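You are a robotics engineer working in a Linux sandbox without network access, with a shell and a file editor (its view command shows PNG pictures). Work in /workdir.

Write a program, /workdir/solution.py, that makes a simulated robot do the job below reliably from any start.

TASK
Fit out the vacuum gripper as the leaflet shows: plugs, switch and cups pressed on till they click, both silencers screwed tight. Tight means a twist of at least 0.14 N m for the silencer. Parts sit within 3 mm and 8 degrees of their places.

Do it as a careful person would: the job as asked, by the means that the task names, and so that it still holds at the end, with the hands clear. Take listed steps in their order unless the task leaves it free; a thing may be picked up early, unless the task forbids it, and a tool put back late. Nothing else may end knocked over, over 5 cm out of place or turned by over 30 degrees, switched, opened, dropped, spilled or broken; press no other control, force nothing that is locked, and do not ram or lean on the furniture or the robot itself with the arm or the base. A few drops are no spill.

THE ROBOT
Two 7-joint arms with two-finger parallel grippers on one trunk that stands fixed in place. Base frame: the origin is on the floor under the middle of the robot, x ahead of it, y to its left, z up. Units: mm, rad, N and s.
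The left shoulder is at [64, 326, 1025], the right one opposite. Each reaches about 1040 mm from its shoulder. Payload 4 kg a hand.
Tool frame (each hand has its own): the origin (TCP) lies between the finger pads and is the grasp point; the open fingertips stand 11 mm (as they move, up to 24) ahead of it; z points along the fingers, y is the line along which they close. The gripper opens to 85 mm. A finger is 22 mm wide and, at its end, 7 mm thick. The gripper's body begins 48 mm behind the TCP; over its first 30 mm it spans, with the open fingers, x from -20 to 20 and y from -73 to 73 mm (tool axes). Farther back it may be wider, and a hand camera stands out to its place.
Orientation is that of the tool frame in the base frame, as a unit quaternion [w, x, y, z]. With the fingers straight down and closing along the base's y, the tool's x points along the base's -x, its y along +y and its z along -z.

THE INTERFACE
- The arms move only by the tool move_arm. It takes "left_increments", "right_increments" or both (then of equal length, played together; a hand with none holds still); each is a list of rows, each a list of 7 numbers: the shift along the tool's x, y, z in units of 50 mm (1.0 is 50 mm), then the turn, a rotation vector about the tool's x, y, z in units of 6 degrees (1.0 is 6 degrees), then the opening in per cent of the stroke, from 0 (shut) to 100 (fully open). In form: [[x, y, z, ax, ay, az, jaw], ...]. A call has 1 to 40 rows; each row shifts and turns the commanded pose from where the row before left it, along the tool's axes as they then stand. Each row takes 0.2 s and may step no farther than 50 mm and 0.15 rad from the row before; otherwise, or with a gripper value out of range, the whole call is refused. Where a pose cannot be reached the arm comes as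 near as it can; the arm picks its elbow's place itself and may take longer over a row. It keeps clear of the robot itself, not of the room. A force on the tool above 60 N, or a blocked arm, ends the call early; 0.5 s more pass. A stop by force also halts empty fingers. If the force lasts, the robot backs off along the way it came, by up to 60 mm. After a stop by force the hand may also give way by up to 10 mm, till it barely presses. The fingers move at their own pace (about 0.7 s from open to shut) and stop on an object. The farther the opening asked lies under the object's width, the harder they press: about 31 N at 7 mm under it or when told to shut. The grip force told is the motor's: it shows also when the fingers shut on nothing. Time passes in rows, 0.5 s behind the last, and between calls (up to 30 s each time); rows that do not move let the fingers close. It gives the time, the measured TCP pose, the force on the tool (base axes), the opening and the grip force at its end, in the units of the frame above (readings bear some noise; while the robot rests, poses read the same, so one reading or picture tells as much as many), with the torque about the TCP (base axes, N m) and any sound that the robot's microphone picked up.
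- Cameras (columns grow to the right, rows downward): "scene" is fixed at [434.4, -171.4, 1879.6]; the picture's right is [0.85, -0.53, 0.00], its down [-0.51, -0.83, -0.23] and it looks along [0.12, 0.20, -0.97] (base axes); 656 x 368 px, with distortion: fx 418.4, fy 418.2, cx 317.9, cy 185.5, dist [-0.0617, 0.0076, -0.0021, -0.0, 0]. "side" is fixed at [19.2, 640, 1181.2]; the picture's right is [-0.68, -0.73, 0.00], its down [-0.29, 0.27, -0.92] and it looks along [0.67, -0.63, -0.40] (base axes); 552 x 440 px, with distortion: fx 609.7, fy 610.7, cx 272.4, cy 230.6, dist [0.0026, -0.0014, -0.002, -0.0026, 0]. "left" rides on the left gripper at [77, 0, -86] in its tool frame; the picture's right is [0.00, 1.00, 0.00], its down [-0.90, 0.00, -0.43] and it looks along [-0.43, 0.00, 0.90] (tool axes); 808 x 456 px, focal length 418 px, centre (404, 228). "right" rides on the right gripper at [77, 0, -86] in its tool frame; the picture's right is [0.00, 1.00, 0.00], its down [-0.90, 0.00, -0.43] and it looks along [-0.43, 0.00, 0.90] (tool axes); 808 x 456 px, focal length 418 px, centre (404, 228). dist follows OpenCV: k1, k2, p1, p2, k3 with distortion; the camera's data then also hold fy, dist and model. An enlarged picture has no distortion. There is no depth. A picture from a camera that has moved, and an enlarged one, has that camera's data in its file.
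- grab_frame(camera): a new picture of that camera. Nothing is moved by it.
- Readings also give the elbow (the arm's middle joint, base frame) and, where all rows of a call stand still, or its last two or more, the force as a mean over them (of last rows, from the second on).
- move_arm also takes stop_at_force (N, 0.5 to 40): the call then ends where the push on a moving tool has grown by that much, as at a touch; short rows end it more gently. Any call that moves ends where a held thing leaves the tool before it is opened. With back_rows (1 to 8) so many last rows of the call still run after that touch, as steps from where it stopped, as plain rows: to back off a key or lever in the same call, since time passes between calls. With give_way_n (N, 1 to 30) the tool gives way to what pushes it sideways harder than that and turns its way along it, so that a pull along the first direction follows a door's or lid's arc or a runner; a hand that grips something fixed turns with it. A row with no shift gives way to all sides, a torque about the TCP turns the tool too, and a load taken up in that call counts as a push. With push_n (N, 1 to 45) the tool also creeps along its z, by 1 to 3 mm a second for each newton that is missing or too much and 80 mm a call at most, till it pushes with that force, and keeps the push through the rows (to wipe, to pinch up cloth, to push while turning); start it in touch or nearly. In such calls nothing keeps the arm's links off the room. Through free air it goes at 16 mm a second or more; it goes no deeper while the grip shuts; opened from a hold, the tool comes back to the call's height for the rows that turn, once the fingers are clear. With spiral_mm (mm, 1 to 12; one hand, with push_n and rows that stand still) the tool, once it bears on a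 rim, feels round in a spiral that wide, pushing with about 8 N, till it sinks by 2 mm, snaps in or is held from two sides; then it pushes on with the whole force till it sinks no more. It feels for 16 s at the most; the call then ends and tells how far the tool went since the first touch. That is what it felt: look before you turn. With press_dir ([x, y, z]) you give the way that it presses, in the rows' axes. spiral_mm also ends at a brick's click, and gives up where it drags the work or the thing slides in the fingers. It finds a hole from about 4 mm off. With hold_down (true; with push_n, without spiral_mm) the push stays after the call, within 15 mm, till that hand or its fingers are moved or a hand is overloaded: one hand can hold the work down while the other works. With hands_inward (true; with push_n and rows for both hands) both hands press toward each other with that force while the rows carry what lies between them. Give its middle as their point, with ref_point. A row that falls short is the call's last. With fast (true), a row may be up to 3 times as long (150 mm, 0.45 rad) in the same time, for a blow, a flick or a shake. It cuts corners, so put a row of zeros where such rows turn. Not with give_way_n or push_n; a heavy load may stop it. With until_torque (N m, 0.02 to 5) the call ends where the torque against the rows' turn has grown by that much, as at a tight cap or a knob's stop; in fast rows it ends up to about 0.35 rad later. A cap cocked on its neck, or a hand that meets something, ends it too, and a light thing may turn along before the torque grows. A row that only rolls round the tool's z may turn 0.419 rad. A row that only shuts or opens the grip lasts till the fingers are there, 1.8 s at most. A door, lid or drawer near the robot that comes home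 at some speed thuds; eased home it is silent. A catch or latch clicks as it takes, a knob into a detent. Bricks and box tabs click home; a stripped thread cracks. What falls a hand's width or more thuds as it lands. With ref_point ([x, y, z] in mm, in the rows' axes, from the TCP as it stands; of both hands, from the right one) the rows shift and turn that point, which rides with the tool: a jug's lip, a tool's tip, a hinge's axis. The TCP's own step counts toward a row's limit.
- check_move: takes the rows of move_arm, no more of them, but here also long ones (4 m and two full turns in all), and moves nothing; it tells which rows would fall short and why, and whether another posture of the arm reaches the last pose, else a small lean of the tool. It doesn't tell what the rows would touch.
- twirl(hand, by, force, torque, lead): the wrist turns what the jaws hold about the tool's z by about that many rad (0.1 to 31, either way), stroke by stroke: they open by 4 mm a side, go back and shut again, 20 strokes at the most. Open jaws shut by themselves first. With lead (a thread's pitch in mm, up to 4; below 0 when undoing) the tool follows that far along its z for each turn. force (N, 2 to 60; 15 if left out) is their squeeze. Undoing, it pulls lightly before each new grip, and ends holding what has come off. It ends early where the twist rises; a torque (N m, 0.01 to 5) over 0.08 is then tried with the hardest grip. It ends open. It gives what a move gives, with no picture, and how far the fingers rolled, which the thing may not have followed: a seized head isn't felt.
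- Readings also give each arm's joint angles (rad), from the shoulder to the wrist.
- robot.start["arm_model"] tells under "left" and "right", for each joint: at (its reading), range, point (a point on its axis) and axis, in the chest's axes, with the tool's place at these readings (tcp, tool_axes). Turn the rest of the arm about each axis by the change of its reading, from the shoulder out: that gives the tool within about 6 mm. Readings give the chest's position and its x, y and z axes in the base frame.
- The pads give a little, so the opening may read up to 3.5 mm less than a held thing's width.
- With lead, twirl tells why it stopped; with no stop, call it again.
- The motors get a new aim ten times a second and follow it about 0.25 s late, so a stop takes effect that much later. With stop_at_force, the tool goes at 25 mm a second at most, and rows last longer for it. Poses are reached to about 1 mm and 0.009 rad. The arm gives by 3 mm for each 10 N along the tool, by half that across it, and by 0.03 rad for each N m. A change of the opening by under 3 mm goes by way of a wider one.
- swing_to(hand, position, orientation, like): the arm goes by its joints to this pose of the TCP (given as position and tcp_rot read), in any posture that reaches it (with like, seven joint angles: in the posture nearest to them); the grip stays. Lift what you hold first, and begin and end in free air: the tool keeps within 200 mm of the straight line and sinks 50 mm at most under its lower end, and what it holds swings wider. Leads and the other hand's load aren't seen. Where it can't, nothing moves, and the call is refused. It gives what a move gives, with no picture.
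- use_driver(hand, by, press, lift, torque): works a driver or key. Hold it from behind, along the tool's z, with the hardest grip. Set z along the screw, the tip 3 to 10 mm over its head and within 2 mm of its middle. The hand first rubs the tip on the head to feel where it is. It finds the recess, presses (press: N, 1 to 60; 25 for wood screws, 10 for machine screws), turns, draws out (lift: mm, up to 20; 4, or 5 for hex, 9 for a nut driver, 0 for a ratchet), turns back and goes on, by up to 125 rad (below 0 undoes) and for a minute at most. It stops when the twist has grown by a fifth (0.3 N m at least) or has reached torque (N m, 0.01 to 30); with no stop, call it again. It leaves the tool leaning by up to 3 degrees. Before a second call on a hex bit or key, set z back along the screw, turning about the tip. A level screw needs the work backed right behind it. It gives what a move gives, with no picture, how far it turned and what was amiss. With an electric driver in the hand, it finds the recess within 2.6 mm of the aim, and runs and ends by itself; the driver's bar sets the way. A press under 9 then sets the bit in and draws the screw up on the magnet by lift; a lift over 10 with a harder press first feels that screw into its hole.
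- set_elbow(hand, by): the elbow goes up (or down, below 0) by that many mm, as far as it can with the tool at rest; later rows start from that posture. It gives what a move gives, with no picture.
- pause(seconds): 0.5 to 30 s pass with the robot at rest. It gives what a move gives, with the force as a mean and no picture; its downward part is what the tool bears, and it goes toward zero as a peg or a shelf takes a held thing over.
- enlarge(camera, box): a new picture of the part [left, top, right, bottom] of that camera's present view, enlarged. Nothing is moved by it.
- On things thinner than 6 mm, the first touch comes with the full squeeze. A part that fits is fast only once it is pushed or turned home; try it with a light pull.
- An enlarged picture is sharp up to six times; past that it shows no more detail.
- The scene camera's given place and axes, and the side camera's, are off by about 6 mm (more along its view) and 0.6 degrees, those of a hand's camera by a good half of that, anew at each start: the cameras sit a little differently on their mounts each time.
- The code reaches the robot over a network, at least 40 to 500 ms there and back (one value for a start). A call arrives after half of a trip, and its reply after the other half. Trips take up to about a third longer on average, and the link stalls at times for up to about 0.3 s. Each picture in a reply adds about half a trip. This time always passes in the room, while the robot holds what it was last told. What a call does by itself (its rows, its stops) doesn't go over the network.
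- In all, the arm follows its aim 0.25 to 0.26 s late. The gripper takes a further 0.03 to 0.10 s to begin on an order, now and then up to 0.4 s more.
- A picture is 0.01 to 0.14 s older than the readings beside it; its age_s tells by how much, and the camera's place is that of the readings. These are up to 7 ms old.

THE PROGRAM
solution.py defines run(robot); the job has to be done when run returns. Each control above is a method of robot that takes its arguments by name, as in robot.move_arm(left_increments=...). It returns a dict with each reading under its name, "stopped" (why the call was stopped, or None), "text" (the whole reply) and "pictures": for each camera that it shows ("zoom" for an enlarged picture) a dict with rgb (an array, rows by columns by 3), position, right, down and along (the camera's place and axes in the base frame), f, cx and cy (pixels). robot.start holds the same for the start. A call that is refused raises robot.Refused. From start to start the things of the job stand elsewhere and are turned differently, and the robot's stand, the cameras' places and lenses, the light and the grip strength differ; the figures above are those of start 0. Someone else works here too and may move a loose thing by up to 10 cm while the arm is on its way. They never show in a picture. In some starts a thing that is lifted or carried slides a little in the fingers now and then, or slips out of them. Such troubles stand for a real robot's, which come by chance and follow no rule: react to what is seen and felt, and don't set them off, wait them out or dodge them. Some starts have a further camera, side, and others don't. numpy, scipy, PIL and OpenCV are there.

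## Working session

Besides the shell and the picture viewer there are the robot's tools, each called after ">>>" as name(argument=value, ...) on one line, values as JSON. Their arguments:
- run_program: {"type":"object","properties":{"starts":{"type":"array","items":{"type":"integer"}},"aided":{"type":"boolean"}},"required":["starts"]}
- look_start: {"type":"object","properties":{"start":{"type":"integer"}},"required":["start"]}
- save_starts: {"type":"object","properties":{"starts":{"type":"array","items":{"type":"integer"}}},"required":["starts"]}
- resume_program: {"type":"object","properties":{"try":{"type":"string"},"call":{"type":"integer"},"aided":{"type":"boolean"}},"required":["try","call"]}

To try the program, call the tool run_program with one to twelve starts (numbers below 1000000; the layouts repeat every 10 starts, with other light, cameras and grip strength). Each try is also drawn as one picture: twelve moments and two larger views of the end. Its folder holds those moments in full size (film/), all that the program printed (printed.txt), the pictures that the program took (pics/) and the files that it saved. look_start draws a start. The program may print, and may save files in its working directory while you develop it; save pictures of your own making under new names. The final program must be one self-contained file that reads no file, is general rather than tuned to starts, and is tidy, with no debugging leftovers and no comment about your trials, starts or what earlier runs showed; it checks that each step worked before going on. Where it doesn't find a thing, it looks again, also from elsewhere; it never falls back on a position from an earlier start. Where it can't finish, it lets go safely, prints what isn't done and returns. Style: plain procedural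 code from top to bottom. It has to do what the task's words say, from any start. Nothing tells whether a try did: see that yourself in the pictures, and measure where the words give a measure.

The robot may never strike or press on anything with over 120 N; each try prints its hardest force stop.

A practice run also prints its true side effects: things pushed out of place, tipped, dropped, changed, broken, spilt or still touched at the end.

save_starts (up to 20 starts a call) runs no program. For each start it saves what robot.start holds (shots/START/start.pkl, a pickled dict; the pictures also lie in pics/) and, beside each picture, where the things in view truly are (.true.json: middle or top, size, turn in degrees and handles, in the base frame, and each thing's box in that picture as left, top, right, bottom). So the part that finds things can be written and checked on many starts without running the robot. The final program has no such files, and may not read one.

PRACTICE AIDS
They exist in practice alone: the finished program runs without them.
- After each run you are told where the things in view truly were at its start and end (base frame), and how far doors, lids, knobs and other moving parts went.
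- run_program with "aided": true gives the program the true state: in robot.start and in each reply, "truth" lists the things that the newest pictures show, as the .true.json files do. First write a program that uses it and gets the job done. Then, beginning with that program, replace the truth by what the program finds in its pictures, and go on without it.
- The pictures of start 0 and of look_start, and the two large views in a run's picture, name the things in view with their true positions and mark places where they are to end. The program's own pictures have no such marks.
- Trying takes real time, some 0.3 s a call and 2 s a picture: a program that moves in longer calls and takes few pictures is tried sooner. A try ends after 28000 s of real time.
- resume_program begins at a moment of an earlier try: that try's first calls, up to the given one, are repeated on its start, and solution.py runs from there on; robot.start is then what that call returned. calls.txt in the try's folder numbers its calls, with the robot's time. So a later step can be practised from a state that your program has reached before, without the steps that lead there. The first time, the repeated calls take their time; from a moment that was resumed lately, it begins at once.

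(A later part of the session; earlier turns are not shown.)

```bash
    rows, columns = np.nonzero((relief == cv2.dilate(relief, np.ones((size, size)))) & (relief > 0.05))
    order = np.argsort(-relief[rows, columns])[:40]
    brass, black = (np.array([(x, y, 0.67 * h) for x, y, _, h, _, c in BOSSES if c == colour]) for colour in ("brass", "black"))
    bare = np.array([(x, y, 0) for x, y in ((-75, 20), (-72, -25), (-15, 20), (-5, -10), (25, -15), (24, -48),
                                            (60, 10), (60, 45), (-55, -50), (-15, 52))])
    turns = np.array([rot_z(a) for a in np.radians(np.arange(0, 360, 2))])
    best = (0.0, None, None)
    for seed in on_plane(view, np.c_[columns[order], rows[order]], PLATE_HEIGHT + brass[0, 2]):
        for at in seed + square_grid(4, 4):
            on_brass, on_black, on_bare = (project(view, (points - brass[0]) @ turns.transpose(0, 2, 1) + at)
                                           for points in (brass, black, bare))
            bare_yellow, bare_light = look_up(yellow, on_bare, np.nan), look_up(light, on_bare, np.nan)
            yellower = np.minimum(look_up(yellow, on_brass, np.nan) - np.median(bare_yellow, 1)[:, None], 0.5)
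            darker = np.minimum(np.median(bare_light, 1)[:, None] - look_up(light, on_black, np.nan), 0.8)
            score = np.nan_to_num(2 * yellower.min(1) + darker.mean(1) + darker.min(1) - 4 * bare_yellow.std(1) - bare_light.std(1))
            k = score.argmax()
            if score[k] > best[0]:
                best = (score[k], at - turns[k] @ brass[0], turns[k])
    return best


def set_frame(hand, origin, axes):
    STATE["frame"][hand] = (origin, axes)
    STATE["aim"][hand] = tool_pose(hand)


def body_guesses():
    """Rough frames of the body: from the scene camera, then from the hands as they turn round."""
    for _ in range(2):
        yield spot_body(make_view(call("grab_frame", camera="scene")["pictures"]["scene"]))
    for bearing, hand in itertools.product((0, 0.6, -0.6, 1.2), HANDS):
        bearing *= 1 if hand == "left" else -1
        set_frame(hand, np.zeros(3), np.eye(3))
        if swing(hand, shoulder(hand) + rot_z(bearing) @ [560, 0, 140], tool_axes(bearing, 0.55)):
            view = take_view(hand)
            swing(hand, *rest_pose(hand))
            yield spot_body(view)


def aim_camera(hands, target, eye, heading=None):
    """Bring a hand camera near to eye, looking at target. Gives the hand, or None.

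    heading is the wanted turn of the picture about the line of sight, from the arm's easiest.
    """
    solids, balls, options = obstacles(), hand_balls(85), []
    for hand in hands:
        outward = unit((target - shoulder_in_cell(hand)) * [1, 1, 0])
        for back, roll in itertools.product(range(-120, 281, 40), np.radians(np.arange(-120, 121, 15))):
            at = eye - back * outward
            along = unit(target - at)
            right = unit(np.cross(along, rot_z(roll) @ outward))
            R = np.stack([right, np.cross(along, right), along], 1) @ CAMERA_AXES.T
            p = at - R @ CAMERA_AT
            cost = strain(hand, p, R) + abs(back) / 40 + (hand != STATE["busy"]) * 1.5
            cost += 3 * abs(right[1]) if heading is None else 2 * abs(roll - heading)
            options.append((cost, hand, p, R))
    tries = 0
    for cost, hand, p, R in sorted(options, key=lambda option: option[0]):
        if np.isinf(cost) or tries == 3:
            break
        if clearance(hand, p, R, balls, solids) > 25:
            tries += 1
            if travel(hand, p, R):
                return hand
    return None


def calibrate(hand):
    """Find the body's exact frame, and how the camera sits on this hand, from three views."""
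    shape, views = body_shape(), []
    for heading, eye in ((0, (0, -30, 270)), (1.3, (60, -40, 240)), (-1.3, (-60, -40, 240))):
        if not aim_camera([hand], np.zeros(3), np.array(eye, float), heading):
            continue
        views.append(take_view(hand))
        origin, axes = STATE["frame"][hand]
        if len(views) == 1:
            shifts = square_grid(30, 1.5)
            trials = [(edge_scores(views[0], shape, np.zeros(3), rot_z(a), shifts)[0], a) for a in np.radians(np.arange(-6, 6.1, 1))]
            scores, turn = max(trials, key=lambda trial: trial[0].max())
            origin, axes = origin + axes @ shifts[scores.argmax()], axes @ rot_z(turn)
        mount, found = STATE["mount"][hand], {}

        def arrange(x):
            found.update(frame=(origin + x[:3], axes @ rot_z(x[3] / 1000)), mount=mount + x[4:])
            for view in views:
                place_camera(view, found["frame"], found["mount"])
            return np.zeros(3), np.eye(3)

        reaches = (6, 4, 3, 2) if len(views) == 1 else (14, 10, 7, 5, 3, 2, 2)
        _, met = fit_edges(shape, views, arrange, np.array([5, 5, 1, 20, 3, 3, 3, 5, 5, 5.0]), reaches)
        if met < 0.5:
            return []
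        STATE["mount"][hand] = found["mount"]
        set_frame(hand, *found["frame"])
    return views if len(views) > 1 else []


def find_body():
    """Settle the cell frame for each hand that can work there. Gives the views taken."""
    for score, origin, axes in body_guesses():
        if score < 1.2:
            continue
        views, STATE["hands"] = [], []
        for hand in HANDS:
            set_frame(hand, origin, axes)
        for hand in sorted(HANDS, key=lambda hand: np.linalg.norm(shoulder_in_cell(hand))):
            if STATE["hands"]:
                if np.linalg.norm(shoulder_in_cell(hand)) > 940:
                    break
                set_frame(hand, *STATE["frame"][STATE["hands"][0]])
            taken = calibrate(hand) or calibrate(hand)
            if not taken:
                break
            views += taken
            STATE["hands"].append(hand)
        if views:
            return views
        if STATE["busy"]:
            park(STATE["busy"])
    return []


def survey():
    """Views of the whole table, from before and behind the body."""
    views = []
    for x, y in ((-260, -170), (-240, 110), (20, 130), (290, 110), (260, -150), (0, -190)):
        hand = aim_camera(STATE["hands"], np.array([1.05 * x, 0.5 * y - 15, TABLE]), np.array([x, y, 340.0]))
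        if hand:
            views.append(take_view(hand))
    return views
E
cat > src/z_run.py <<'E'


def prepare(robot):
    STATE.update(robot=robot, readings=dict(robot.start), sounds=[], things=[], busy=None, hands=[], aim={}, frame={},
                 jaw=dict.fromkeys(HANDS, 85.0), mount=dict.fromkeys(HANDS, np.zeros(6)))
    for hand in HANDS:
        set_frame(hand, np.zeros(3), np.eye(3))
        p, R = tool_pose(hand)
        move(hand, p + UP * max(0, 1120 - p[2]))
    for hand in HANDS + HANDS:
        if np.linalg.norm(tool_pose(hand)[0] - rest_pose(hand)[0]) > 10:
            swing(hand, *rest_pose(hand))


def run(robot):
    prepare(robot)
    views = find_body()
    survey()
E
cat > src/dev_tail.py <<'E'


# ================= DEV ONLY =================
import pickle, time
np.set_printoptions(precision=2, suppress=True, linewidth=200)
DEVLOG = []
def dbg(*a): print(*a)
_call = call
def call(control, **kw):
    try:
        r = _call(control, **kw)
    except Exception as e:
        print('  !!', control, 'refused', str(e)[:300]); raise
    STATE['n'] = STATE.get('n', 0) + 1
    if control in ('move_arm', 'swing_to', 'twirl', 'set_elbow'):
        h = kw.get('hand') or ('left' if 'left_increments' in kw else 'right')
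        p, R = tool_pose(h); A = STATE['frame'][h][1]
        o = {k: v for k, v in kw.items() if 'increments' not in k and k not in ('hand', 'position', 'orientation', 'like', 'press_dir')}
        e = {k: (v[:90] if isinstance(v, str) else v) for k, v in r.items() if v is not None and not k.startswith(('left_', 'right_', 'chest', 'text', 'pictures', 'truth', 'stopped in', 'stops so')) and 'allow' not in k and k != 't'}
        extra = ' dq %s' % np.round(np.array(r[h + '_joint angles']) - kw['like'], 2) if control == 'swing_to' else ' F %s T %s' % (np.round(A.T @ r[h + '_ft_force'], 1), np.round(A.T @ r[h + '_wrist_torque'], 2))
        print('  #%d t%.1f %s %s' % (STATE['n'], r['t'], control[:5], h[0]), np.round(p, 1), 'yaw %.0f lean %.0f' % (np.degrees(np.arctan2(-R[0, 1] * -1, -R[1, 1])), np.degrees(np.arcsin(R[2, 0]))), 'op', r[h + '_opening'], extra, o or '', e or '')
    return r
_make_view = make_view
def make_view(picture, hand=None):
    v = _make_view(picture, hand)
    v['id'] = len(DEVLOG)
    DEVLOG.append(dict(picture={**picture, 'rgb': cv2.imencode('.png', picture['rgb'])[1]}, hand=hand, n=STATE.get('n'), frame=dict(STATE['frame']), mount=dict(STATE['mount']),
                       readings={k: x for k, x in STATE['readings'].items() if k.startswith(('left_', 'right_')) or k in ('t', 'truth')},
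                       things=[{k: x for k, x in t.items() if k != 'views'} for t in STATE['things']]))
    return v
_fit_edges = fit_edges
def fit_edges(shape, views, arrange, spread, reaches):
    x, met = _fit_edges(shape, views, arrange, spread, reaches)
    if len(spread) == 10: print('  calib', len(views), x, 'met %.2f' % met)
    return x, met
_spot_body = spot_body
def spot_body(view):
    r = _spot_body(view); print('  spot', r[0], r[1]); return r
_run = run
def run(robot):
    t0 = time.process_time()
    try:
        _run(robot)
    finally:
        print('cpu %.0f' % (time.process_time() - t0), 'frames', {h: (f[0], np.degrees(rotvec(f[1])[2])) for h, f in STATE['frame'].items()}, 'mounts', STATE['mount'])
        pickle.dump(dict(log=DEVLOG, frame=STATE['frame'], mount=STATE['mount']), open('log.pkl', 'wb'))
E
cat > build.sh <<'E'
#!/bin/bash
cd /workdir
if [ "$1" = final ]; then cat src/[a-z]_*.py > solution.py; else cat src/[a-z]_*.py src/dev_tail.py $1 > solution.py; fi
cat src/[a-z]_*.py > w/sol.py
python3 -m pyflakes w/sol.py 2>/dev/null; python3 -c "import ast;ast.parse(open('solution.py').read())"
E
chmod +x build.sh; ./build.sh
cat > w/t1.py <<'E'
import sys; sys.path.insert(0,'/workdir/w')
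from sol import *
import pickle,time
np.set_printoptions(precision=2, suppress=True, linewidth=200)
# offline fake robot for the planner
class Fake:
    class Refused(Exception): pass
    def __init__(s,i):
        s.start=pickle.load(open(f'/workdir/shots/{i}/start.pkl','rb'))
    def swing_to(s,hand,position,orientation,like):
        o,A=STATE['frame'][hand]; print('   swing',hand,A.T@(position-o),np.array(like))
        return {'stopped':None,hand+'_position':position,hand+'_tcp_rot':orientation}
    def move_arm(s,**k): return {'stopped':None}
for i in(0,4,6):
    r=Fake(i); prepare(r); t=time.time()
    sc,o,A=spot_body(make_view(r.start['pictures']['scene'])); print(i,sc,o,time.time()-t)
    for h in HANDS: set_frame(h,o,A)
    STATE['hands']=[h for h in HANDS if np.linalg.norm(shoulder_in_cell(h))<940]; print(STATE['hands'],[np.linalg.norm(shoulder_in_cell(h)) for h in HANDS])
    for hand in STATE['hands']:
        for heading, eye in ((0, (0, -30, 270)), (1.3, (60, -40, 240)), (-1.3, (-60, -40, 240))):
            t=time.time(); aim_camera([hand],np.zeros(3),np.array(eye,float),heading); p,R=tool_pose(hand); print(' cam',p+R@CAMERA_AT,time.time()-t)
    for x, y in ((-260, -170), (-240, 110), (20, 130), (290, 110), (260, -150), (0, -190)):
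        hand = aim_camera(STATE["hands"], np.array([1.05 * x, 0.5 * y - 15, TABLE]), np.array([x, y, 340.0])); p,R=tool_pose(hand); print(' cam',(x,y),p+R@CAMERA_AT,(R@CAMERA_AXES)[:,0])
E
python3 w/t1.py
```

```text
   swing left [ 420.18  503.99 1135.  ] [-0.45  0.13  0.    1.44  0.    1.47 -0.  ]
   swing right [ 420.18 -503.99 1135.  ] [-0.45  0.13  0.    1.44  0.    1.47 -0.  ]
0 2.5292463 [717.67 -38.33 790.  ] 0.6977918148040771
['left', 'right'] [np.float64(789.5683783956595), np.float64(756.8542661697763)]
   swing left [-15.96 -45.93 156.8 ] [ 0.55  0.68  0.    1.35  0.13  0.57 -0.11]
 cam [  0.   -30.   270.01] 0.1194143295288086
   swing left [ 40.79 -53.24 126.95] [ 0.86  1.04  0.    0.8   0.72  1.24 -1.29]
 cam [ 60. -40. 240.] 0.10476493835449219
   swing left [ 47.05 -47.88 233.35] [ 0.86  0.89  0.    0.8   0.72  1.24 -1.29]
   swing left [-64.08 -13.14 127.81] [ 0.17  0.98  0.    0.91 -0.71  1.19  1.97]
 cam [-60. -40. 240.] 0.1392683982849121
   swing left [-542.31 -297.49  345.  ] [-0.45  0.13  0.    1.44 -0.    1.47  0.  ]
   swing right [ 13.25 -47.29 156.65] [ 0.45  0.61  0.    1.5   0.12  0.5  -0.12]
 cam [ -0.   -30.   270.01] 0.105712890625
   swing right [ 64.68 -16.04 127.18] [ 0.05  0.92  0.    1.06 -0.75  1.17  2.05]
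 cam [ 60. -40. 240.] 0.08871865272521973
   swing right [ 64.22  -7.26 225.91] [ 0.05  0.77  0.    1.06 -0.75  1.17  2.05]
   swing right [-51.2  -48.17 125.19] [ 0.81  1.05  0.    0.81  0.75  1.35 -1.6 ]
 cam [-60. -40. 240.] 0.17523598670959473
   swing right [-263.62 -182.46  225.3 ] [ 1.08  0.83  0.    0.88  0.58  1.14 -1.25]
 cam (-260, -170) [-260. -170.  340.] [ 1.    0.01 -0.03]
   swing right [ 465.66 -297.49  345.  ] [-0.45  0.13  0.    1.44 -0.    1.47  0.  ]
   swing left [-248.61   58.88  236.87] [ 0.17  0.92  0.    0.51  0.    1.45 -0.  ]
 cam (-240, 110) [-240.  110.  340.] [ 0.99 -0.16 -0.  ]
   swing left [ -6.8   24.6  230.73] [ 0.54  0.93  0.    0.57  0.15  1.24 -0.6 ]
 cam (20, 130) [-18.56  59.91 340.  ] [0.99 0.02 0.1 ]
   swing left [-542.31 -297.49  345.  ] [-0.45  0.13  0.    1.44 -0.    1.47  0.  ]
   swing right [293.23  58.44 236.78] [ 0.02  0.87  0.    0.61  0.05  1.4  -0.03]
 cam (290, 110) [290. 110. 340.] [ 1.   -0.02  0.04]
   swing right [ 264.89 -165.29  225.7 ] [ 0.1   0.13  0.    2.01  0.17  0.41 -0.19]
 cam (260, -150) [ 260.   -150.    340.01] [1.   0.03 0.04]
   swing right [  -1.14 -199.59  224.97] [ 0.83  0.32  0.    1.79  0.76  0.72 -1.37]
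 cam (0, -190) [  -0. -190.  340.] [ 1.   -0.03 -0.01]
   swing left [ 420.18  503.99 1135.  ] [-0.45  0.13  0.    1.44  0.    1.47 -0.  ]
   swing right [ 420.18 -503.99 1135.  ] [-0.45  0.13  0.    1.44  0.    1.47 -0.  ]
4 2.4019341 [ 623.85 -540.38  790.  ] 0.7544980049133301
['right'] [np.float64(1063.3503165035438), np.float64(646.073832649314)]
   swing right [ 14.09 -46.9  156.69] [-0.31  0.38  0.    1.9   0.21  0.32 -0.22]
 cam [ -0.   -30.   270.01] 0.11386513710021973
   swing right [ 64.53 -15.14 127.37] [-0.8   0.68  0.    1.55 -0.82  1.03  2.31]
 cam [ 60. -40. 240.] 0.09765172004699707
   swing right [-56.96 -42.84 124.64] [ 0.11  0.89  0.    1.16  0.73  1.37 -2.01]
 cam [-60. -40. 240.] 0.09017205238342285
   swing right [-260.81 -182.32  225.23] [ 0.42  0.59  0.    1.32  0.66  1.02 -1.43]
 cam (-260, -170) [-260. -170.  340.] [ 1.    0.09 -0.02]
   swing right [-217.79   36.96  232.94] [-0.08  0.88  0.    0.63  0.09  1.26 -0.56]
 cam (-240, 110) [-213.62   79.93  340.  ] [ 0.97  0.19 -0.12]
   swing right [ 24.25  76.12 238.  ] [-0.42  0.71  0.    0.91  0.04  1.28 -0.27]
 cam (20, 130) [ 20. 130. 340.] [ 0.99  0.12 -0.02]
   swing right [291.3   58.53 236.69] [-0.82  0.53  0.    1.25  0.07  1.1  -0.07]
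 cam (290, 110) [290. 110. 340.] [ 1.   -0.08  0.05]
   swing right [ 262.83 -165.3   225.63] [-0.76 -0.14  0.    2.29  0.17  0.41 -0.2 ]
 cam (260, -150) [ 260.   -150.    340.01] [ 1.   -0.03  0.03]
   swing right [   0.53 -199.61  224.97] [ 0.22  0.11  0.    2.08  0.83  0.76 -1.57]
 cam (0, -190) [  -0. -190.  340.] [1.   0.02 0.  ]
   swing left [ 420.18  503.99 1135.  ] [-0.45  0.13  0.    1.44  0.    1.47 -0.  ]
   swing right [ 420.18 -503.99 1135.  ] [-0.45  0.13  0.    1.44  0.    1.47 -0.  ]
6 1.9486687 [ 417.02 -595.46  790.  ] 0.6860430240631104
['right'] [np.float64(1019.3891401520892), np.float64(503.1424408637644)]
   swing right [  1.12 -26.52 160.57] [-0.62  0.14  0.    2.15  0.05  0.45 -0.06]
 cam [ -5.13   9.67 270.01] 0.09874415397644043
   swing right [ 64.78 -25.4  125.59] [-1.28  0.52  0.    1.92 -0.82  1.07  2.55]
 cam [ 60. -40. 240.] 0.0904397964477539
   swing right [-62.55 -33.7  124.77] [-0.    0.58  0.    1.83  0.77  1.14 -2.45]
 cam [-60. -40. 240.] 0.06774520874023438
   swing right [-264.38 -182.46  225.33] [ 0.56  0.15  0.    2.01  0.76  0.95 -1.8 ]
 cam (-260, -170) [-260. -170.  340.] [ 1.   -0.02 -0.04]
   swing right [-241.62   58.46  236.73] [-0.17  0.49  0.    1.31  0.12  1.1  -0.59]
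 cam (-240, 110) [-240.  110.  340.] [ 1.    0.05 -0.04]
   swing right [ 22.69  75.97 238.03] [-0.71  0.35  0.    1.52 -0.02  1.03  0.02]
 cam (20, 130) [ 20. 130. 340.] [ 1.    0.07 -0.01]
   swing right [295.44  58.47 236.85] [-1.28  0.43  0.    1.4  -0.13  1.07  0.61]
 cam (290, 110) [290. 110. 340.] [1.   0.05 0.03]
   swing right [ 262.91 -165.31  225.62] [-1.85 -0.11  0.    2.26 -0.74  0.79  1.54]
 cam (260, -150) [ 260. -150.  340.] [ 1.   -0.03  0.03]
   swing right [  25.21 -147.61  235.64] [-0.99  0.1   0.    1.89 -0.32  1.33  2.61]
 cam (0, -190) [   0. -190.  340.] [-0.63  0.76  0.16]
```

>>> run_program(starts=[0,1,2,3,4,5,6,7,8,9], aided=true)

```text
start 0: the program ran to its end; ended at 132 s after 45 calls; force stops 0; side effects: none; picture: runs/011_start0/film.png
truly, at the start (base frame, mm): spacer sleeve middle [688.0, 297.0, 755.0], turned 65.0 degrees; spacer sleeve middle [630.0, 328.0, 755.0], turned 55.0 degrees; spacer sleeve middle [607.0, -173.0, 755.0], turned 137.0 degrees; spacer sleeve middle [516.0, 10.0, 755.0], turned -23.0 degrees; pump cartridge middle [581.0, 74.0, 766.0], turned 176.0 degrees; locating pin middle [848.0, 184.0, 763.0], turned 99.0 degrees; pump cartridge middle [588.0, 268.0, 766.0], turned 94.0 degrees; locating pin middle [593.0, 8.0, 763.0], turned -176.0 degrees; suction cup middle [579.0, 202.0, 757.0], turned 97.0 degrees; suction cup middle [533.0, 308.0, 757.0], turned -68.0 degrees; suction cup middle [554.0, -262.0, 757.0], turned -148.0 degrees; suction cup middle [697.0, -416.0, 757.0], turned -175.0 degrees; silencer middle [565.0, 129.0, 762.0], turned -55.0 degrees; blanking plug middle [927.0, -241.0, 755.0], turned -15.0 degrees; silencer middle [603.0, -119.0, 762.0],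 turned 178.0 degrees; blanking plug middle [568.0, -489.0, 755.0], turned 109.0 degrees
truly, at the end (base frame, mm): spacer sleeve middle [688.0, 297.0, 755.0], turned 65.0 degrees; spacer sleeve middle [630.0, 328.0, 755.0], turned 55.0 degrees; spacer sleeve middle [607.0, -173.0, 755.0], turned 137.0 degrees; spacer sleeve middle [516.0, 10.0, 755.0], turned -23.0 degrees; pump cartridge middle [581.0, 74.0, 766.0], turned 176.0 degrees; locating pin middle [848.0, 184.0, 763.0], turned 99.0 degrees; pump cartridge middle [588.0, 268.0, 766.0], turned 94.0 degrees; locating pin middle [593.0, 8.0, 763.0], turned -176.0 degrees; suction cup middle [579.0, 202.0, 757.0], turned 97.0 degrees; suction cup middle [533.0, 308.0, 757.0], turned -68.0 degrees; suction cup middle [554.0, -262.0, 757.0], turned -148.0 degrees; suction cup middle [697.0, -416.0, 757.0], turned -175.0 degrees; silencer middle [565.0, 129.0, 762.0], turned -55.0 degrees; blanking plug middle [927.0, -241.0, 755.0], turned -15.0 degrees; silencer middle [603.0, -119.0, 762.0], turned 178.0 degrees; vacuum switch middle [744.0, -352.0, 754.0], turned 61.0 degrees
alib 1 [ 1.99  0.85 -0.1   3.78  0.09  0.52 -1.69  5.97  2.49  0.13] met 0.89
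  #9 t37.6 swing r [ 64.3 -15.8 127.2] yaw -171 lean 37 op 85.2  dq [-0.02  0.   -0.05  0.    0.04 -0.02 -0.02]  
  calib 2 [ 0.04 -3.47 -0.05  4.8   2.56  1.39 -0.24 -0.    2.19 -4.22] met 0.90
  #12 t41.1 swing r [ 60.6  -7.5 227.4] yaw -171 lean 34 op 85.2  dq [-0.02 -0.   -0.04 -0.    0.03 -0.01 -0.02]  
  #13 t52.4 swing r [-51.3 -48.2 125.1] yaw 54 lean 41 op 85.2  dq [ 0.01  0.    0.04 -0.   -0.03 -0.01  0.02]  
  calib 3 [ -0.13   0.08  -0.85 -13.06  -0.35  -0.37   0.86  -2.03   0.44  13.23] met 0.90
  #16 t60.1 swing r [ 470.5 -298.2  346. ] yaw 65 lean 6 op 85.2  dq [ 0.03 -0.    0.04  0.   -0.01 -0.    0.01]  
  #17 t63.7 swing l [-15.6 -46.3 156.5] yaw 62 lean 31 op 85.3  dq [-0.01 -0.   -0.01 -0.    0.02  0.   -0.02]  
  calib 1 [0.43 0.27 0.06 3.52 0.19 0.14 5.38 1.42 0.12 0.14] met 0.90
  #20 t74.2 swing l [ 40.7 -53.5 127.2] yaw 106 lean 37 op 85.3  dq [ 0.01 -0.    0.04  0.   -0.04 -0.01  0.02]  
  calib 2 [-2.72  1.5   0.    1.    0.34  3.44 -0.4   1.31 -1.27 -0.88] met 0.90
  #23 t77.5 swing l [ 48.5 -44.8 234. ] yaw 106 lean 41 op 85.3  dq [ 0.01  0.    0.05 -0.   -0.04 -0.01  0.02]  
  #24 t87.7 swing l [-64.4 -13.9 127.7] yaw -14 lean 36 op 85.3  dq [-0.02 -0.   -0.04  0.    0.04 -0.01 -0.02]  
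  calib 3 [ 0.32 -0.12  1.29 -0.3  -0.08 -1.15 -1.25 -2.35  0.06  0.79] met 0.89
  #27 t99.3 swing l [-260.4 -182.1  225.3] yaw 95 lean 36 op 85.3  dq [ 0.05 -0.    0.06 -0.   -0.02 -0.    0.03]  
  #30 t105.8 swing l [-248.8   58.6  236.8] yaw 81 lean 15 op 85.3  dq [-0.   -0.    0.    0.01  0.   -0.01 -0.  ]  
  #33 t110.1 swing l [ -6.2  24.5 230.7] yaw 91 lean 24 op 85.3  dq [ 0.01 -0.    0.04  0.   -0.03 -0.01  0.01]  
  #36 t115.3 swing l [-538.9 -300.   344.3] yaw 116 lean 6 op 85.3  dq [ 0.03 -0.    0.04  0.   -0.01 -0.    0.01]  
  #37 t118.3 swing r [292.8  58.8 236.8] yaw 89 lean 15 op 85.2  dq [-0.    0.   -0.   -0.01  0.01  0.01 -0.  ]  
  #40 t124.5 swing r [ 265.6 -164.9  226.2] yaw 93 lean 34 op 85.2  dq [-0.   -0.    0.    0.   -0.   -0.    0.01]  
  #43 t130.4 swing r [  -1.5 -199.4  225.2] yaw 89 lean 37 op 85.2  dq [ 0.   -0.    0.01 -0.   -0.01 -0.    0.01]  
cpu 15 frames {'left': (array([719.71, -34.67, 790.35]), np.float64(-90.01416888113665)), 'right': (array([720.18, -34.82, 789.  ]), np.float64(-90.25607903439304))} mounts {'left': array([ 0.44,  2.44,  3.73,  0.39, -1.1 ,  0.05]), 'right': array([ 2.3 ,  1.55, -1.06,  3.94,  5.12,  9.14])}

start 1: the program ran to its end; ended at 107 s after 32 calls; force stops 0; side effects: none; picture: runs/011_start1/film.png
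truly, at the start (base frame, mm): spacer sleeve middle [713.0, -454.0, 755.0], turned -177.0 degrees; spacer sleeve middle [732.0, -172.0, 755.0], turned 10.0 degrees; spacer sleeve middle [202.0, -604.0, 755.0], turned -165.0 degrees; spacer sleeve middle [212.0, -753.0, 755.0], turned -21.0 degrees; pump cartridge middle [757.0, -375.0, 766.0], turned -174.0 degrees; locating pin middle [411.0, -370.0, 763.0], turned -120.0 degrees; pump cartridge middle [642.0, -539.0, 766.0], turned 45.0 degrees; locating pin middle [544.0, -213.0, 763.0], turned 142.0 degrees; suction cup middle [377.0, -432.0, 757.0], turned 138.0 degrees; suction cup middle [616.0, -176.0, 757.0], turned -50.0 degrees; suction cup middle [333.0, -499.0, 757.0], turned -12.0 degrees; suction cup middle [311.0, -410.0, 757.0], turned 16.0 degrees; silencer middle [801.0, -314.0, 762.0], turned -1.0 degrees; blanking plug middle [145.0, -678.0, 755.0], turned 37.0 degrees; silencer middle [251.0, -458.0, 762.0], turned 112.0 degrees; blanking plug middle [439.0, -774.0, 755.0], turned -63.0 degrees
truly, at the end (base frame, mm): spacer sleeve middle [713.0, -454.0, 755.0], turned -177.0 degrees; spacer sleeve middle [732.0, -172.0, 755.0], turned 10.0 degrees; spacer sleeve middle [202.0, -604.0, 755.0], turned -165.0 degrees; spacer sleeve middle [212.0, -753.0, 755.0], turned -21.0 degrees; pump cartridge middle [757.0, -375.0, 766.0], turned -174.0 degrees; locating pin middle [411.0, -370.0, 763.0], turned -120.0 degrees; pump cartridge middle [642.0, -539.0, 766.0], turned 45.0 degrees; locating pin middle [544.0, -213.0, 763.0], turned 142.0 degrees; suction cup middle [377.0, -432.0, 757.0], turned 138.0 degrees; suction cup middle [616.0, -176.0, 757.0], turned -50.0 degrees; suction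 cup middle [333.0, -499.0, 757.0], turned -12.0 degrees; suction cup middle [311.0, -410.0, 757.0], turned 16.0 degrees; silencer middle [801.0, -314.0, 762.0], turned -1.0 degrees; blanking plug middle [145.0, -678.0, 755.0], turned 37.0 degrees; silencer middle [251.0, -458.0, 762.0], turned 112.0 degrees; blanking plug middle [439.0, -774.0, 755.0], turned -63.0 degrees
  #1 t1.3 move_ l [ 543.3  -17.5 1119.2] yaw 180 lean 0 op 85.1  F [0.3 0.1 1. ] T [0.   0.02 0.01]  
  #2 t2.3 move_ r [ 410.7 -473.5 1123.3] yaw 180 lean 0 op 85.0  F [ 0.1 -0.8 -0.4] T [0.06 0.   0.01]  
  #3 t10.3 swing l [ 419.9  503.6 1135. ] yaw 26 lean 6 op 85.1  dq [ 0.06 -0.    0.08  0.   -0.01 -0.    0.01]  
  #4 t18.3 swing r [ 420.6 -503.9 1134.7] yaw -26 lean 6 op 85.0  dq [ 0.01 -0.    0.02  0.   -0.   -0.    0.  ]  
  spot 2.300128 [ 509.33 -491.32  790.  ]
  #6 t23.6 swing r [ 13.5 -47.  156.7] yaw 114 lean 31 op 85.0  dq [ 0.01 -0.    0.01 -0.   -0.02 -0.    0.03]  
  calib 1 [ 2.66 -1.33  0.07 -4.44 -0.23  0.85  5.66 14.7   1.95 -0.36] met 0.80
  #9 t40.1 swing r [ 64.2 -15.5 127.4] yaw -170 lean 37 op 85.0  dq [-0.03  0.   -0.04 -0.    0.02 -0.01 -0.02]  
  calib 2 [ -1.23   4.36   0.01  94.55  -0.53   4.41  -0.11   4.83  -6.13 -93.85] met 0.83
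  #12 t56.4 swing r [-58.9 -40.1 124.7] yaw 35 lean 42 op 85.0  dq [ 0.01 -0.    0.03  0.   -0.02 -0.01  0.02]  
  calib 3 [ -0.81   0.28  -0.32 -69.12  -1.9   -1.19  -0.01  -6.22   2.52  69.41] met 0.80
  #15 t72.1 swing r [-259.1 -118.7  236.4] yaw -97 lean 15 op 85.0  dq [-0.02  0.   -0.05 -0.    0.04 -0.   -0.02]  
  #18 t83.0 swing r [-244.5   58.8  236.2] yaw 88 lean 15 op 85.0  dq [ 0.01  0.    0.03 -0.   -0.02  0.    0.01]  
  #21 t86.8 swing r [ 23.9  76.1 238.5] yaw 94 lean 14 op 85.0  dq [-0.02 -0.   -0.02 -0.    0.01  0.   -0.01]  
  #24 t90.6 swing r [295.8  57.7 237. ] yaw 93 lean 15 op 85.0  dq [-0.01 -0.    0.    0.   -0.01 -0.    0.02]  
  #27 t101.0 swing r [ 239.2 -111.7  232.7] yaw -42 lean 21 op 85.0  dq [ 0.03 -0.    0.04  0.   -0.01 -0.01  0.02]  
  #30 t105.9 swing r [  -8.9 -198.5  225.5] yaw 76 lean 37 op 85.0  dq [-0.25  0.01 -0.24 -0.01 -0.   -0.01  0.01]  
cpu 10 frames {'left': (array([ 509.33, -491.32,  790.  ]), np.float64(-134.0)), 'right': (array([ 519.66, -497.39,  789.75]), np.float64(-133.79786672746604))} mounts {'left': array([0., 0., 0., 0., 0., 0.]), 'right': array([ -2.65,   4.08,   5.54,  13.31,  -1.66, -24.8 ])}

start 2: the program ran to its end; ended at 138 s after 45 calls; force stops 0; side effects: none; picture: runs/011_start2/film.png
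truly, at the start (base frame, mm): spacer sleeve middle [773.0, 308.0, 755.0], turned 21.0 degrees; spacer sleeve middle [542.0, 278.0, 755.0], turned 0.0 degrees; spacer sleeve middle [578.0, -294.0, 755.0], turned 124.0 degrees; spacer sleeve middle [664.0, -442.0, 755.0], turned -94.0 degrees; pump cartridge middle [758.0, 190.0, 772.0], turned -134.0 degrees; locating pin middle [519.0, -12.0, 763.0], turned 87.0 degrees; pump cartridge middle [616.0, 344.0, 766.0], turned 85.0 degrees; locating pin middle [601.0, 264.0, 763.0], turned 90.0 degrees; suction cup middle [605.0, 57.0, 757.0], turned 75.0 degrees; suction cup middle [620.0, -65.0, 757.0], turned -116.0 degrees; suction cup middle [720.0, -415.0, 757.0], turned 77.0 degrees; suction cup middle [542.0, -177.0, 757.0], turned 38.0 degrees; silencer middle [539.0, 70.0, 762.0], turned 49.0 degrees; blanking plug middle [629.0, 8.0, 755.0], turned 95.0 degrees; silencer middle [805.0, -366.0, 762.0], turned 57.0 degrees; blanking plug middle [612.0, -379.0, 755.0], turned 6.0 degrees
truly, at the end (base frame, mm): spacer sleeve middle [773.0, 308.0, 755.0], turned 21.0 degrees; spacer sleeve middle [542.0, 278.0, 755.0], turned 0.0 degrees; spacer sleeve middle [578.0, -294.0, 755.0], turned 124.0 degrees; spacer sleeve middle [664.0, -442.0, 755.0], turned -94.0 degrees; pump cartridge middle [758.0, 190.0, 772.0], turned -134.0 degrees; locating pin middle [519.0, -12.0, 763.0], turned 87.0 degrees; pump cartridge middle [616.0, 344.0, 766.0], turned 85.0 degrees; locating pin middle [601.0, 264.0, 763.0], turned 90.0 degrees; suction cup middle [605.0, 57.0, 757.0], turned 75.0 degrees; suction cup middle [620.0, -65.0, 757.0], turned -116.0 degrees; suction cup middle [720.0, -415.0, 757.0], turned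 77.0 degrees; suction cup middle [542.0, -177.0, 757.0], turned 38.0 degrees; silencer middle [539.0, 70.0, 762.0], turned 49.0 degrees; blanking plug middle [629.0, 8.0, 755.0], turned 95.0 degrees; silencer middle [805.0, -366.0, 762.0], turned 57.0 degrees; blanking plug middle [612.0, -379.0, 755.0], turned 6.0 degrees
  calib 1 [-0.84 -0.26  0.08  3.26 -0.   -0.22  3.64 -6.61  0.82  0.05] met 0.90
  #9 t39.3 swing r [ 64.8 -16.4 127.1] yaw -171 lean 37 op 85.3  dq [-0.02  0.   -0.05 -0.    0.05 -0.02 -0.02]  
  calib 2 [-0.24 -0.76 -0.02  6.58  0.36  0.37 -0.11 -0.58  0.61 -6.48] met 0.91
  #12 t43.2 swing r [ 63.6  -8.2 226.9] yaw -171 lean 34 op 85.3  dq [-0.02  0.   -0.04 -0.01  0.03 -0.   -0.02]  
  #13 t54.6 swing r [-51.5 -47.7 125.3] yaw 54 lean 41 op 85.3  dq [ 0.01 -0.    0.04  0.   -0.04 -0.02  0.02]  
  calib 3 [-0.03  0.19 -0.89 -5.68 -0.05  0.17  0.91  0.6  -0.5   5.98] met 0.90
  #16 t62.8 swing r [ 468.3 -302.3  346.3] yaw 64 lean 6 op 85.3  dq [ 0.03 -0.    0.04 -0.   -0.    0.    0.01]  
  #17 t66.5 swing l [-15.4 -45.8 157.1] yaw 61 lean 31 op 85.2  dq [-0.01 -0.   -0.01  0.    0.02 -0.   -0.02]  
  calib 1 [ 2.39 -1.62 -0.04 -0.14 -0.17  0.74 -0.49 12.2   3.71 -0.25] met 0.86
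  #20 t77.2 swing l [ 41.2 -53.  126.5] yaw 106 lean 37 op 85.2  dq [ 0.01  0.    0.04 -0.   -0.04 -0.01  0.02]  
  calib 2 [-0.83 -2.27 -0.04 -0.67  2.73 -0.34 -0.19  0.1  -1.22 -0.05] met 0.86
  #23 t81.2 swing l [ 44.9 -46.9 233.2] yaw 106 lean 41 op 85.2  dq [ 0.02 -0.    0.05 -0.   -0.04 -0.01  0.02]  
  #24 t91.5 swing l [-64.3 -13.2 128.1] yaw -14 lean 36 op 85.2  dq [-0.02 -0.   -0.04  0.    0.04 -0.01 -0.01]  
  calib 3 [ -0.19  -0.26   0.18 -16.9   -0.24   0.49  -0.48   1.28   1.77  16.97] met 0.86
  #27 t101.8 swing l [-268.8 -182.2  226.1] yaw 82 lean 35 op 85.2  dq [ 0.06 -0.    0.07  0.   -0.05 -0.01  0.05]  
  #30 t108.9 swing l [-248.1   58.8  237.2] yaw 81 lean 15 op 85.2  dq [-0.01 -0.   -0.02  0.    0.02 -0.    0.  ]  
  #33 t113.8 swing l [ -5.4  23.6 231.3] yaw 92 lean 24 op 85.2  dq [ 0.01 -0.    0.03  0.01 -0.03 -0.01  0.01]  
  #36 t119.5 swing l [-534.5 -307.8  345.5] yaw 116 lean 6 op 85.2  dq [ 0.03 -0.    0.04  0.   -0.01 -0.    0.02]  
  #37 t122.7 swing r [292.9  58.5 235.8] yaw 89 lean 15 op 85.3  dq [-0.    0.   -0.   -0.01  0.    0.01 -0.01]  
  #40 t129.4 swing r [ 265.  -165.5  225.4] yaw 92 lean 34 op 85.3  dq [ 0.  0.  0.  0. -0.  0. -0.]  
  #43 t136.0 swing r [  -1.4 -199.9  224.7] yaw 88 lean 37 op 85.3  dq [ 0.01 -0.    0.02 -0.   -0.01 -0.01  0.01]  
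cpu 15 frames {'left': (array([720.29, -34.24, 789.26]), np.float64(-90.77599899415509)), 'right': (array([720.44, -34.59, 789.17]), np.float64(-89.76144526683885))} mounts {'left': array([ 2.32,  0.89, -1.17, 13.59,  4.26, 16.68]), 'right': array([ 0.31,  0.32,  4.44, -6.58,  0.92, -0.44])}

start 3: the program ran to its end; ended at 124 s after 44 calls; force stops 0; side effects: none; picture: runs/011_start3/film.png
truly, at the start (base frame, mm): spacer sleeve middle [595.0, 175.0, 755.0], turned -68.0 degrees; spacer sleeve middle [807.0, 174.0, 755.0], turned -21.0 degrees; spacer sleeve middle [597.0, -133.0, 755.0], turned 159.0 degrees; spacer sleeve middle [530.0, -263.0, 755.0], turned -131.0 degrees; pump cartridge middle [537.0, 21.0, 766.0], turned -179.0 degrees; locating pin middle [558.0, -67.0, 763.0], turned -145.0 degrees; pump cartridge middle [602.0, 97.0, 766.0], turned -7.0 degrees; locating pin middle [642.0, 273.0, 763.0], turned -173.0 degrees; suction cup middle [567.0, -202.0, 757.0], turned 108.0 degrees; suction cup middle [589.0, 43.0, 757.0], turned 125.0 degrees; suction cup middle [820.0, -405.0, 757.0], turned 147.0 degrees; suction cup middle [554.0, -320.0, 757.0], turned -154.0 degrees; silencer middle [545.0, 210.0, 762.0], turned -105.0 degrees; blanking plug middle [662.0, -462.0, 755.0], turned -70.0 degrees; silencer middle [571.0, -513.0, 762.0], turned -107.0 degrees; blanking plug middle [570.0, -416.0, 755.0], turned 80.0 degrees
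truly, at the end (base frame, mm): spacer sleeve middle [595.0, 175.0, 755.0], turned -68.0 degrees; spacer sleeve middle [807.0, 174.0, 755.0], turned -21.0 degrees; spacer sleeve middle [597.0, -133.0, 755.0], turned 159.0 degrees; spacer sleeve middle [530.0, -263.0, 755.0], turned -131.0 degrees; pump cartridge middle [537.0, 21.0, 766.0], turned -179.0 degrees; locating pin middle [558.0, -67.0, 763.0], turned -145.0 degrees; pump cartridge middle [602.0, 97.0, 766.0], turned -7.0 degrees; locating pin middle [642.0, 273.0, 763.0], turned -173.0 degrees; suction cup middle [567.0, -202.0, 757.0], turned 108.0 degrees; suction cup middle [589.0, 43.0, 757.0], turned 125.0 degrees; suction cup middle [820.0, -405.0, 757.0], turned 147.0 degrees; suction cup middle [554.0, -320.0, 757.0], turned -154.0 degrees; silencer middle [545.0, 210.0, 762.0], turned -105.0 degrees; blanking plug middle [662.0, -462.0, 755.0], turned -70.0 degrees; silencer middle [571.0, -513.0, 762.0], turned -107.0 degrees; blanking plug middle [570.0, -416.0, 755.0], turned 80.0 degrees
 -47.8 156.4] yaw 110 lean 31 op 85.1  dq [-0.    0.   -0.   -0.    0.01  0.   -0.01]  
  calib 1 [ 0.13 -0.12  0.1  -7.09 -0.09  0.12  2.    2.32 -0.02 -0.28] met 0.86
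  #9 t36.9 swing r [ 65.1 -18.  126.6] yaw -175 lean 38 op 85.1  dq [-0.02 -0.   -0.04  0.01  0.03 -0.02 -0.01]  
  calib 2 [ -6.17   3.06  -0.03  46.79  -3.78   5.25  -0.62   1.97  -3.96 -46.43] met 0.86
  #12 t40.0 swing r [ 68.  -6. 224.] yaw -178 lean 35 op 85.1  dq [-0.02  0.   -0.04  0.    0.03 -0.01 -0.01]  
  #13 t51.9 swing r [-59.3 -38.9 124.4] yaw 33 lean 42 op 85.1  dq [ 0.   -0.    0.03 -0.   -0.03 -0.01  0.01]  
  calib 3 [ -0.04   0.1    0.36 -42.03  -1.31  -1.6   -0.59  -5.79   4.    42.27] met 0.85
  #16 t59.8 swing r [ 420.2 -299.   344.8] yaw 64 lean 6 op 85.1  dq [ 0.01 -0.    0.02 -0.   -0.01  0.    0.01]  
  #17 t63.3 swing l [-16.8 -44.8 157.6] yaw 58 lean 31 op 85.5  dq [-0.02 -0.   -0.02  0.    0.03 -0.   -0.02]  
  calib 1 [-0.16 -1.97  0.02 -2.33 -0.47  0.23  0.15  4.58  4.74 -0.4 ] met 0.88
  #20 t72.9 swing l [ 40.  -53.6 127.2] yaw 103 lean 36 op 85.5  dq [ 0.   -0.    0.04  0.   -0.04 -0.01  0.02]  
  calib 2 [ -0.21  -0.88  -0.03  25.04   1.37  -0.93  -0.02  -2.18  -1.93 -25.61] met 0.88
  #23 t84.3 swing l [-63.7 -11.4 128.7] yaw -19 lean 35 op 85.5  dq [-0.02  0.   -0.06 -0.01  0.06 -0.01 -0.02]  
  calib 3 [ -0.06  -0.2    0.52 -26.32  -0.61   0.09  -0.68   0.49   2.81  26.78] met 0.89
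  #26 t95.3 swing l [-263.6 -182.8  225.8] yaw 91 lean 36 op 85.5  dq [ 0.02 -0.    0.03 -0.   -0.02 -0.    0.03]  
  #29 t100.3 swing l [-248.4   29.9  232. ] yaw 92 lean 21 op 85.5  dq [ 0.  0.  0. -0.  0.  0. -0.]  
  #32 t104.6 swing l [-587.  -302.6  344.1] yaw 116 lean 6 op 85.5  dq [ 0.06 -0.    0.08  0.   -0.01 -0.    0.02]  
  #33 t107.6 swing r [ 30.1  47.5 233.3] yaw 93 lean 20 op 85.1  dq [-0.01 -0.   -0.02  0.    0.01 -0.   -0.  ]  
  #36 t110.8 swing r [291.5  58.7 237.2] yaw 85 lean 16 op 85.1  dq [-0.   -0.    0.01  0.   -0.01 -0.    0.  ]  
  #39 t116.6 swing r [ 262.5 -165.4  225.9] yaw 87 lean 34 op 85.1  dq [-0.01  0.   -0.01 -0.01 -0.01  0.01  0.01]  
  #42 t122.5 swing r [  -3.  -199.6  225.2] yaw 84 lean 37 op 85.1  dq [ 0.01 -0.    0.02 -0.   -0.01 -0.    0.01]  
cpu 15 frames {'left': (array([719.32, -84.43, 790.93]), np.float64(-90.34048257704075)), 'right': (array([719.75, -84.39, 790.43]), np.float64(-90.13389018966721))} mounts {'left': array([ 0.29, -0.6 , -0.54,  2.89,  5.62,  0.77]), 'right': array([-5.18,  3.77,  0.79, -1.5 ,  0.03, -4.44])}

start 4: the program ran to its end; ended at 83 s after 32 calls; force stops 0; side effects: none; picture: runs/011_start4/film.png
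truly, at the start (base frame, mm): spacer sleeve middle [712.0, -186.0, 755.0], turned -2.0 degrees; spacer sleeve middle [889.0, -466.0, 755.0], turned -61.0 degrees; spacer sleeve middle [535.0, -736.0, 755.0], turned 28.0 degrees; spacer sleeve middle [442.0, -532.0, 755.0], turned 22.0 degrees; pump cartridge middle [544.0, -423.0, 766.0], turned -10.0 degrees; locating pin middle [766.0, -463.0, 763.0], turned -2.0 degrees; pump cartridge middle [565.0, -328.0, 766.0], turned -59.0 degrees; locating pin middle [792.0, -373.0, 769.0], turned 106.0 degrees; suction cup middle [646.0, -305.0, 757.0], turned -70.0 degrees; suction cup middle [501.0, -510.0, 757.0], turned -149.0 degrees; suction cup middle [408.0, -837.0, 757.0], turned 21.0 degrees; suction cup middle [387.0, -573.0, 757.0], turned 47.0 degrees; silencer middle [783.0, -280.0, 762.0], turned 144.0 degrees; blanking plug middle [435.0, -469.0, 755.0], turned -85.0 degrees; silencer middle [514.0, -847.0, 762.0], turned -109.0 degrees; blanking plug middle [327.0, -527.0, 755.0], turned -95.0 degrees
truly, at the end (base frame, mm): spacer sleeve middle [712.0, -186.0, 755.0], turned -2.0 degrees; spacer sleeve middle [889.0, -466.0, 755.0], turned -61.0 degrees; spacer sleeve middle [535.0, -736.0, 755.0], turned 28.0 degrees; spacer sleeve middle [442.0, -532.0, 755.0], turned 22.0 degrees; pump cartridge middle [544.0, -423.0, 766.0], turned -10.0 degrees; locating pin middle [766.0, -463.0, 763.0], turned -2.0 degrees; pump cartridge middle [565.0, -328.0, 766.0], turned -59.0 degrees; locating pin middle [792.0, -373.0, 769.0], turned 106.0 degrees; suction cup middle [646.0, -305.0, 757.0], turned -70.0 degrees; suction cup middle [501.0, -510.0, 757.0], turned -149.0 degrees; suction cup middle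 [408.0, -837.0, 757.0], turned 21.0 degrees; suction cup middle [387.0, -573.0, 757.0], turned 47.0 degrees; silencer middle [783.0, -280.0, 762.0], turned 144.0 degrees; blanking plug middle [435.0, -469.0, 755.0], turned -85.0 degrees; silencer middle [514.0, -847.0, 762.0], turned -109.0 degrees; blanking plug middle [327.0, -527.0, 755.0], turned -95.0 degrees
  #1 t1.3 move_ l [ 451.   -90.6 1120.1] yaw 180 lean 0 op 85.1  F [0.1 0.3 0.6] T [0.04 0.   0.03]  
  #2 t2.3 move_ r [ 429.5 -444.2 1120.4] yaw 180 lean -0 op 85.3  F [ 0.3  0.2 -0.4] T [ 0.03 -0.01 -0.01]  
  #3 t9.9 swing l [ 420.3  504.  1135. ] yaw 26 lean 6 op 85.1  dq [ 0.03  0.    0.04 -0.   -0.    0.    0.01]  
  #4 t17.9 swing r [ 420.8 -504.3 1135.2] yaw -26 lean 6 op 85.3  dq [ 0.05  0.    0.07 -0.01 -0.01  0.01  0.01]  
  spot 2.3806508 [ 623.85 -540.38  790.  ]
  #6 t23.1 swing r [ 13.9 -46.9 156.5] yaw 116 lean 31 op 85.3  dq [ 0.01  0.    0.02 -0.   -0.04  0.01  0.04]  
  calib 1 [ 2.16 -2.26  0.07  0.71 -0.35  0.89  0.57 15.55  9.16 -0.03] met 0.89
  #9 t37.3 swing r [ 65.1 -15.2 127.2] yaw -170 lean 37 op 85.3  dq [-0.03  0.   -0.04  0.    0.02 -0.02 -0.01]  
  calib 2 [ -1.42   2.36  -0.03  76.07  -0.12   2.46  -0.33   3.08  -5.62 -75.36] met 0.89
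  #12 t52.6 swing r [-58.3 -40.6 124. ] yaw 36 lean 42 op 85.3  dq [ 0.02  0.    0.04 -0.   -0.03 -0.01  0.02]  
  calib 3 [  0.13   0.04  -0.02 -69.2   -1.31  -2.02   0.26  -8.64   4.01  69.06] met 0.86
  #15 t57.4 swing r [-261.1 -183.5  225.2] yaw 94 lean 36 op 85.3  dq [ 0.01  0.    0.02 -0.01 -0.01  0.    0.01]  
  #18 t62.2 swing r [-218.5   36.6  232.2] yaw 100 lean 21 op 85.3  dq [-0.01  0.   -0.03 -0.    0.02  0.   -0.01]  
  #21 t66.1 swing r [ 22.7  76.5 237.2] yaw 96 lean 14 op 85.3  dq [-0.    0.    0.    0.   -0.01 -0.    0.01]  
  #24 t69.6 swing r [290.3  58.4 236.3] yaw 85 lean 15 op 85.3  dq [ 0.01 -0.    0.02  0.   -0.02 -0.    0.02]  
  #27 t75.3 swing r [ 262.2 -165.4  225.2] yaw 87 lean 34 op 85.3  dq [ 0.01 -0.    0.02  0.   -0.01  0.    0.01]  
  #30 t81.7 swing r [  -0.  -199.1  224.8] yaw 90 lean 37 op 85.3  dq [-0.01 -0.   -0.01  0.    0.   -0.   -0.  ]  
cpu 8 frames {'left': (array([ 623.85, -540.38,  790.  ]), np.float64(-136.0)), 'right': (array([ 624.84, -533.87,  790.03]), np.float64(-134.5660540094497))} mounts {'left': array([0., 0., 0., 0., 0., 0.]), 'right': array([-1.78,  1.33,  0.49,  9.99,  7.55, -6.33])}

start 5: the program ran to its end; ended at 104 s after 32 calls; force stops 0; side effects: none; picture: runs/011_start5/film.png
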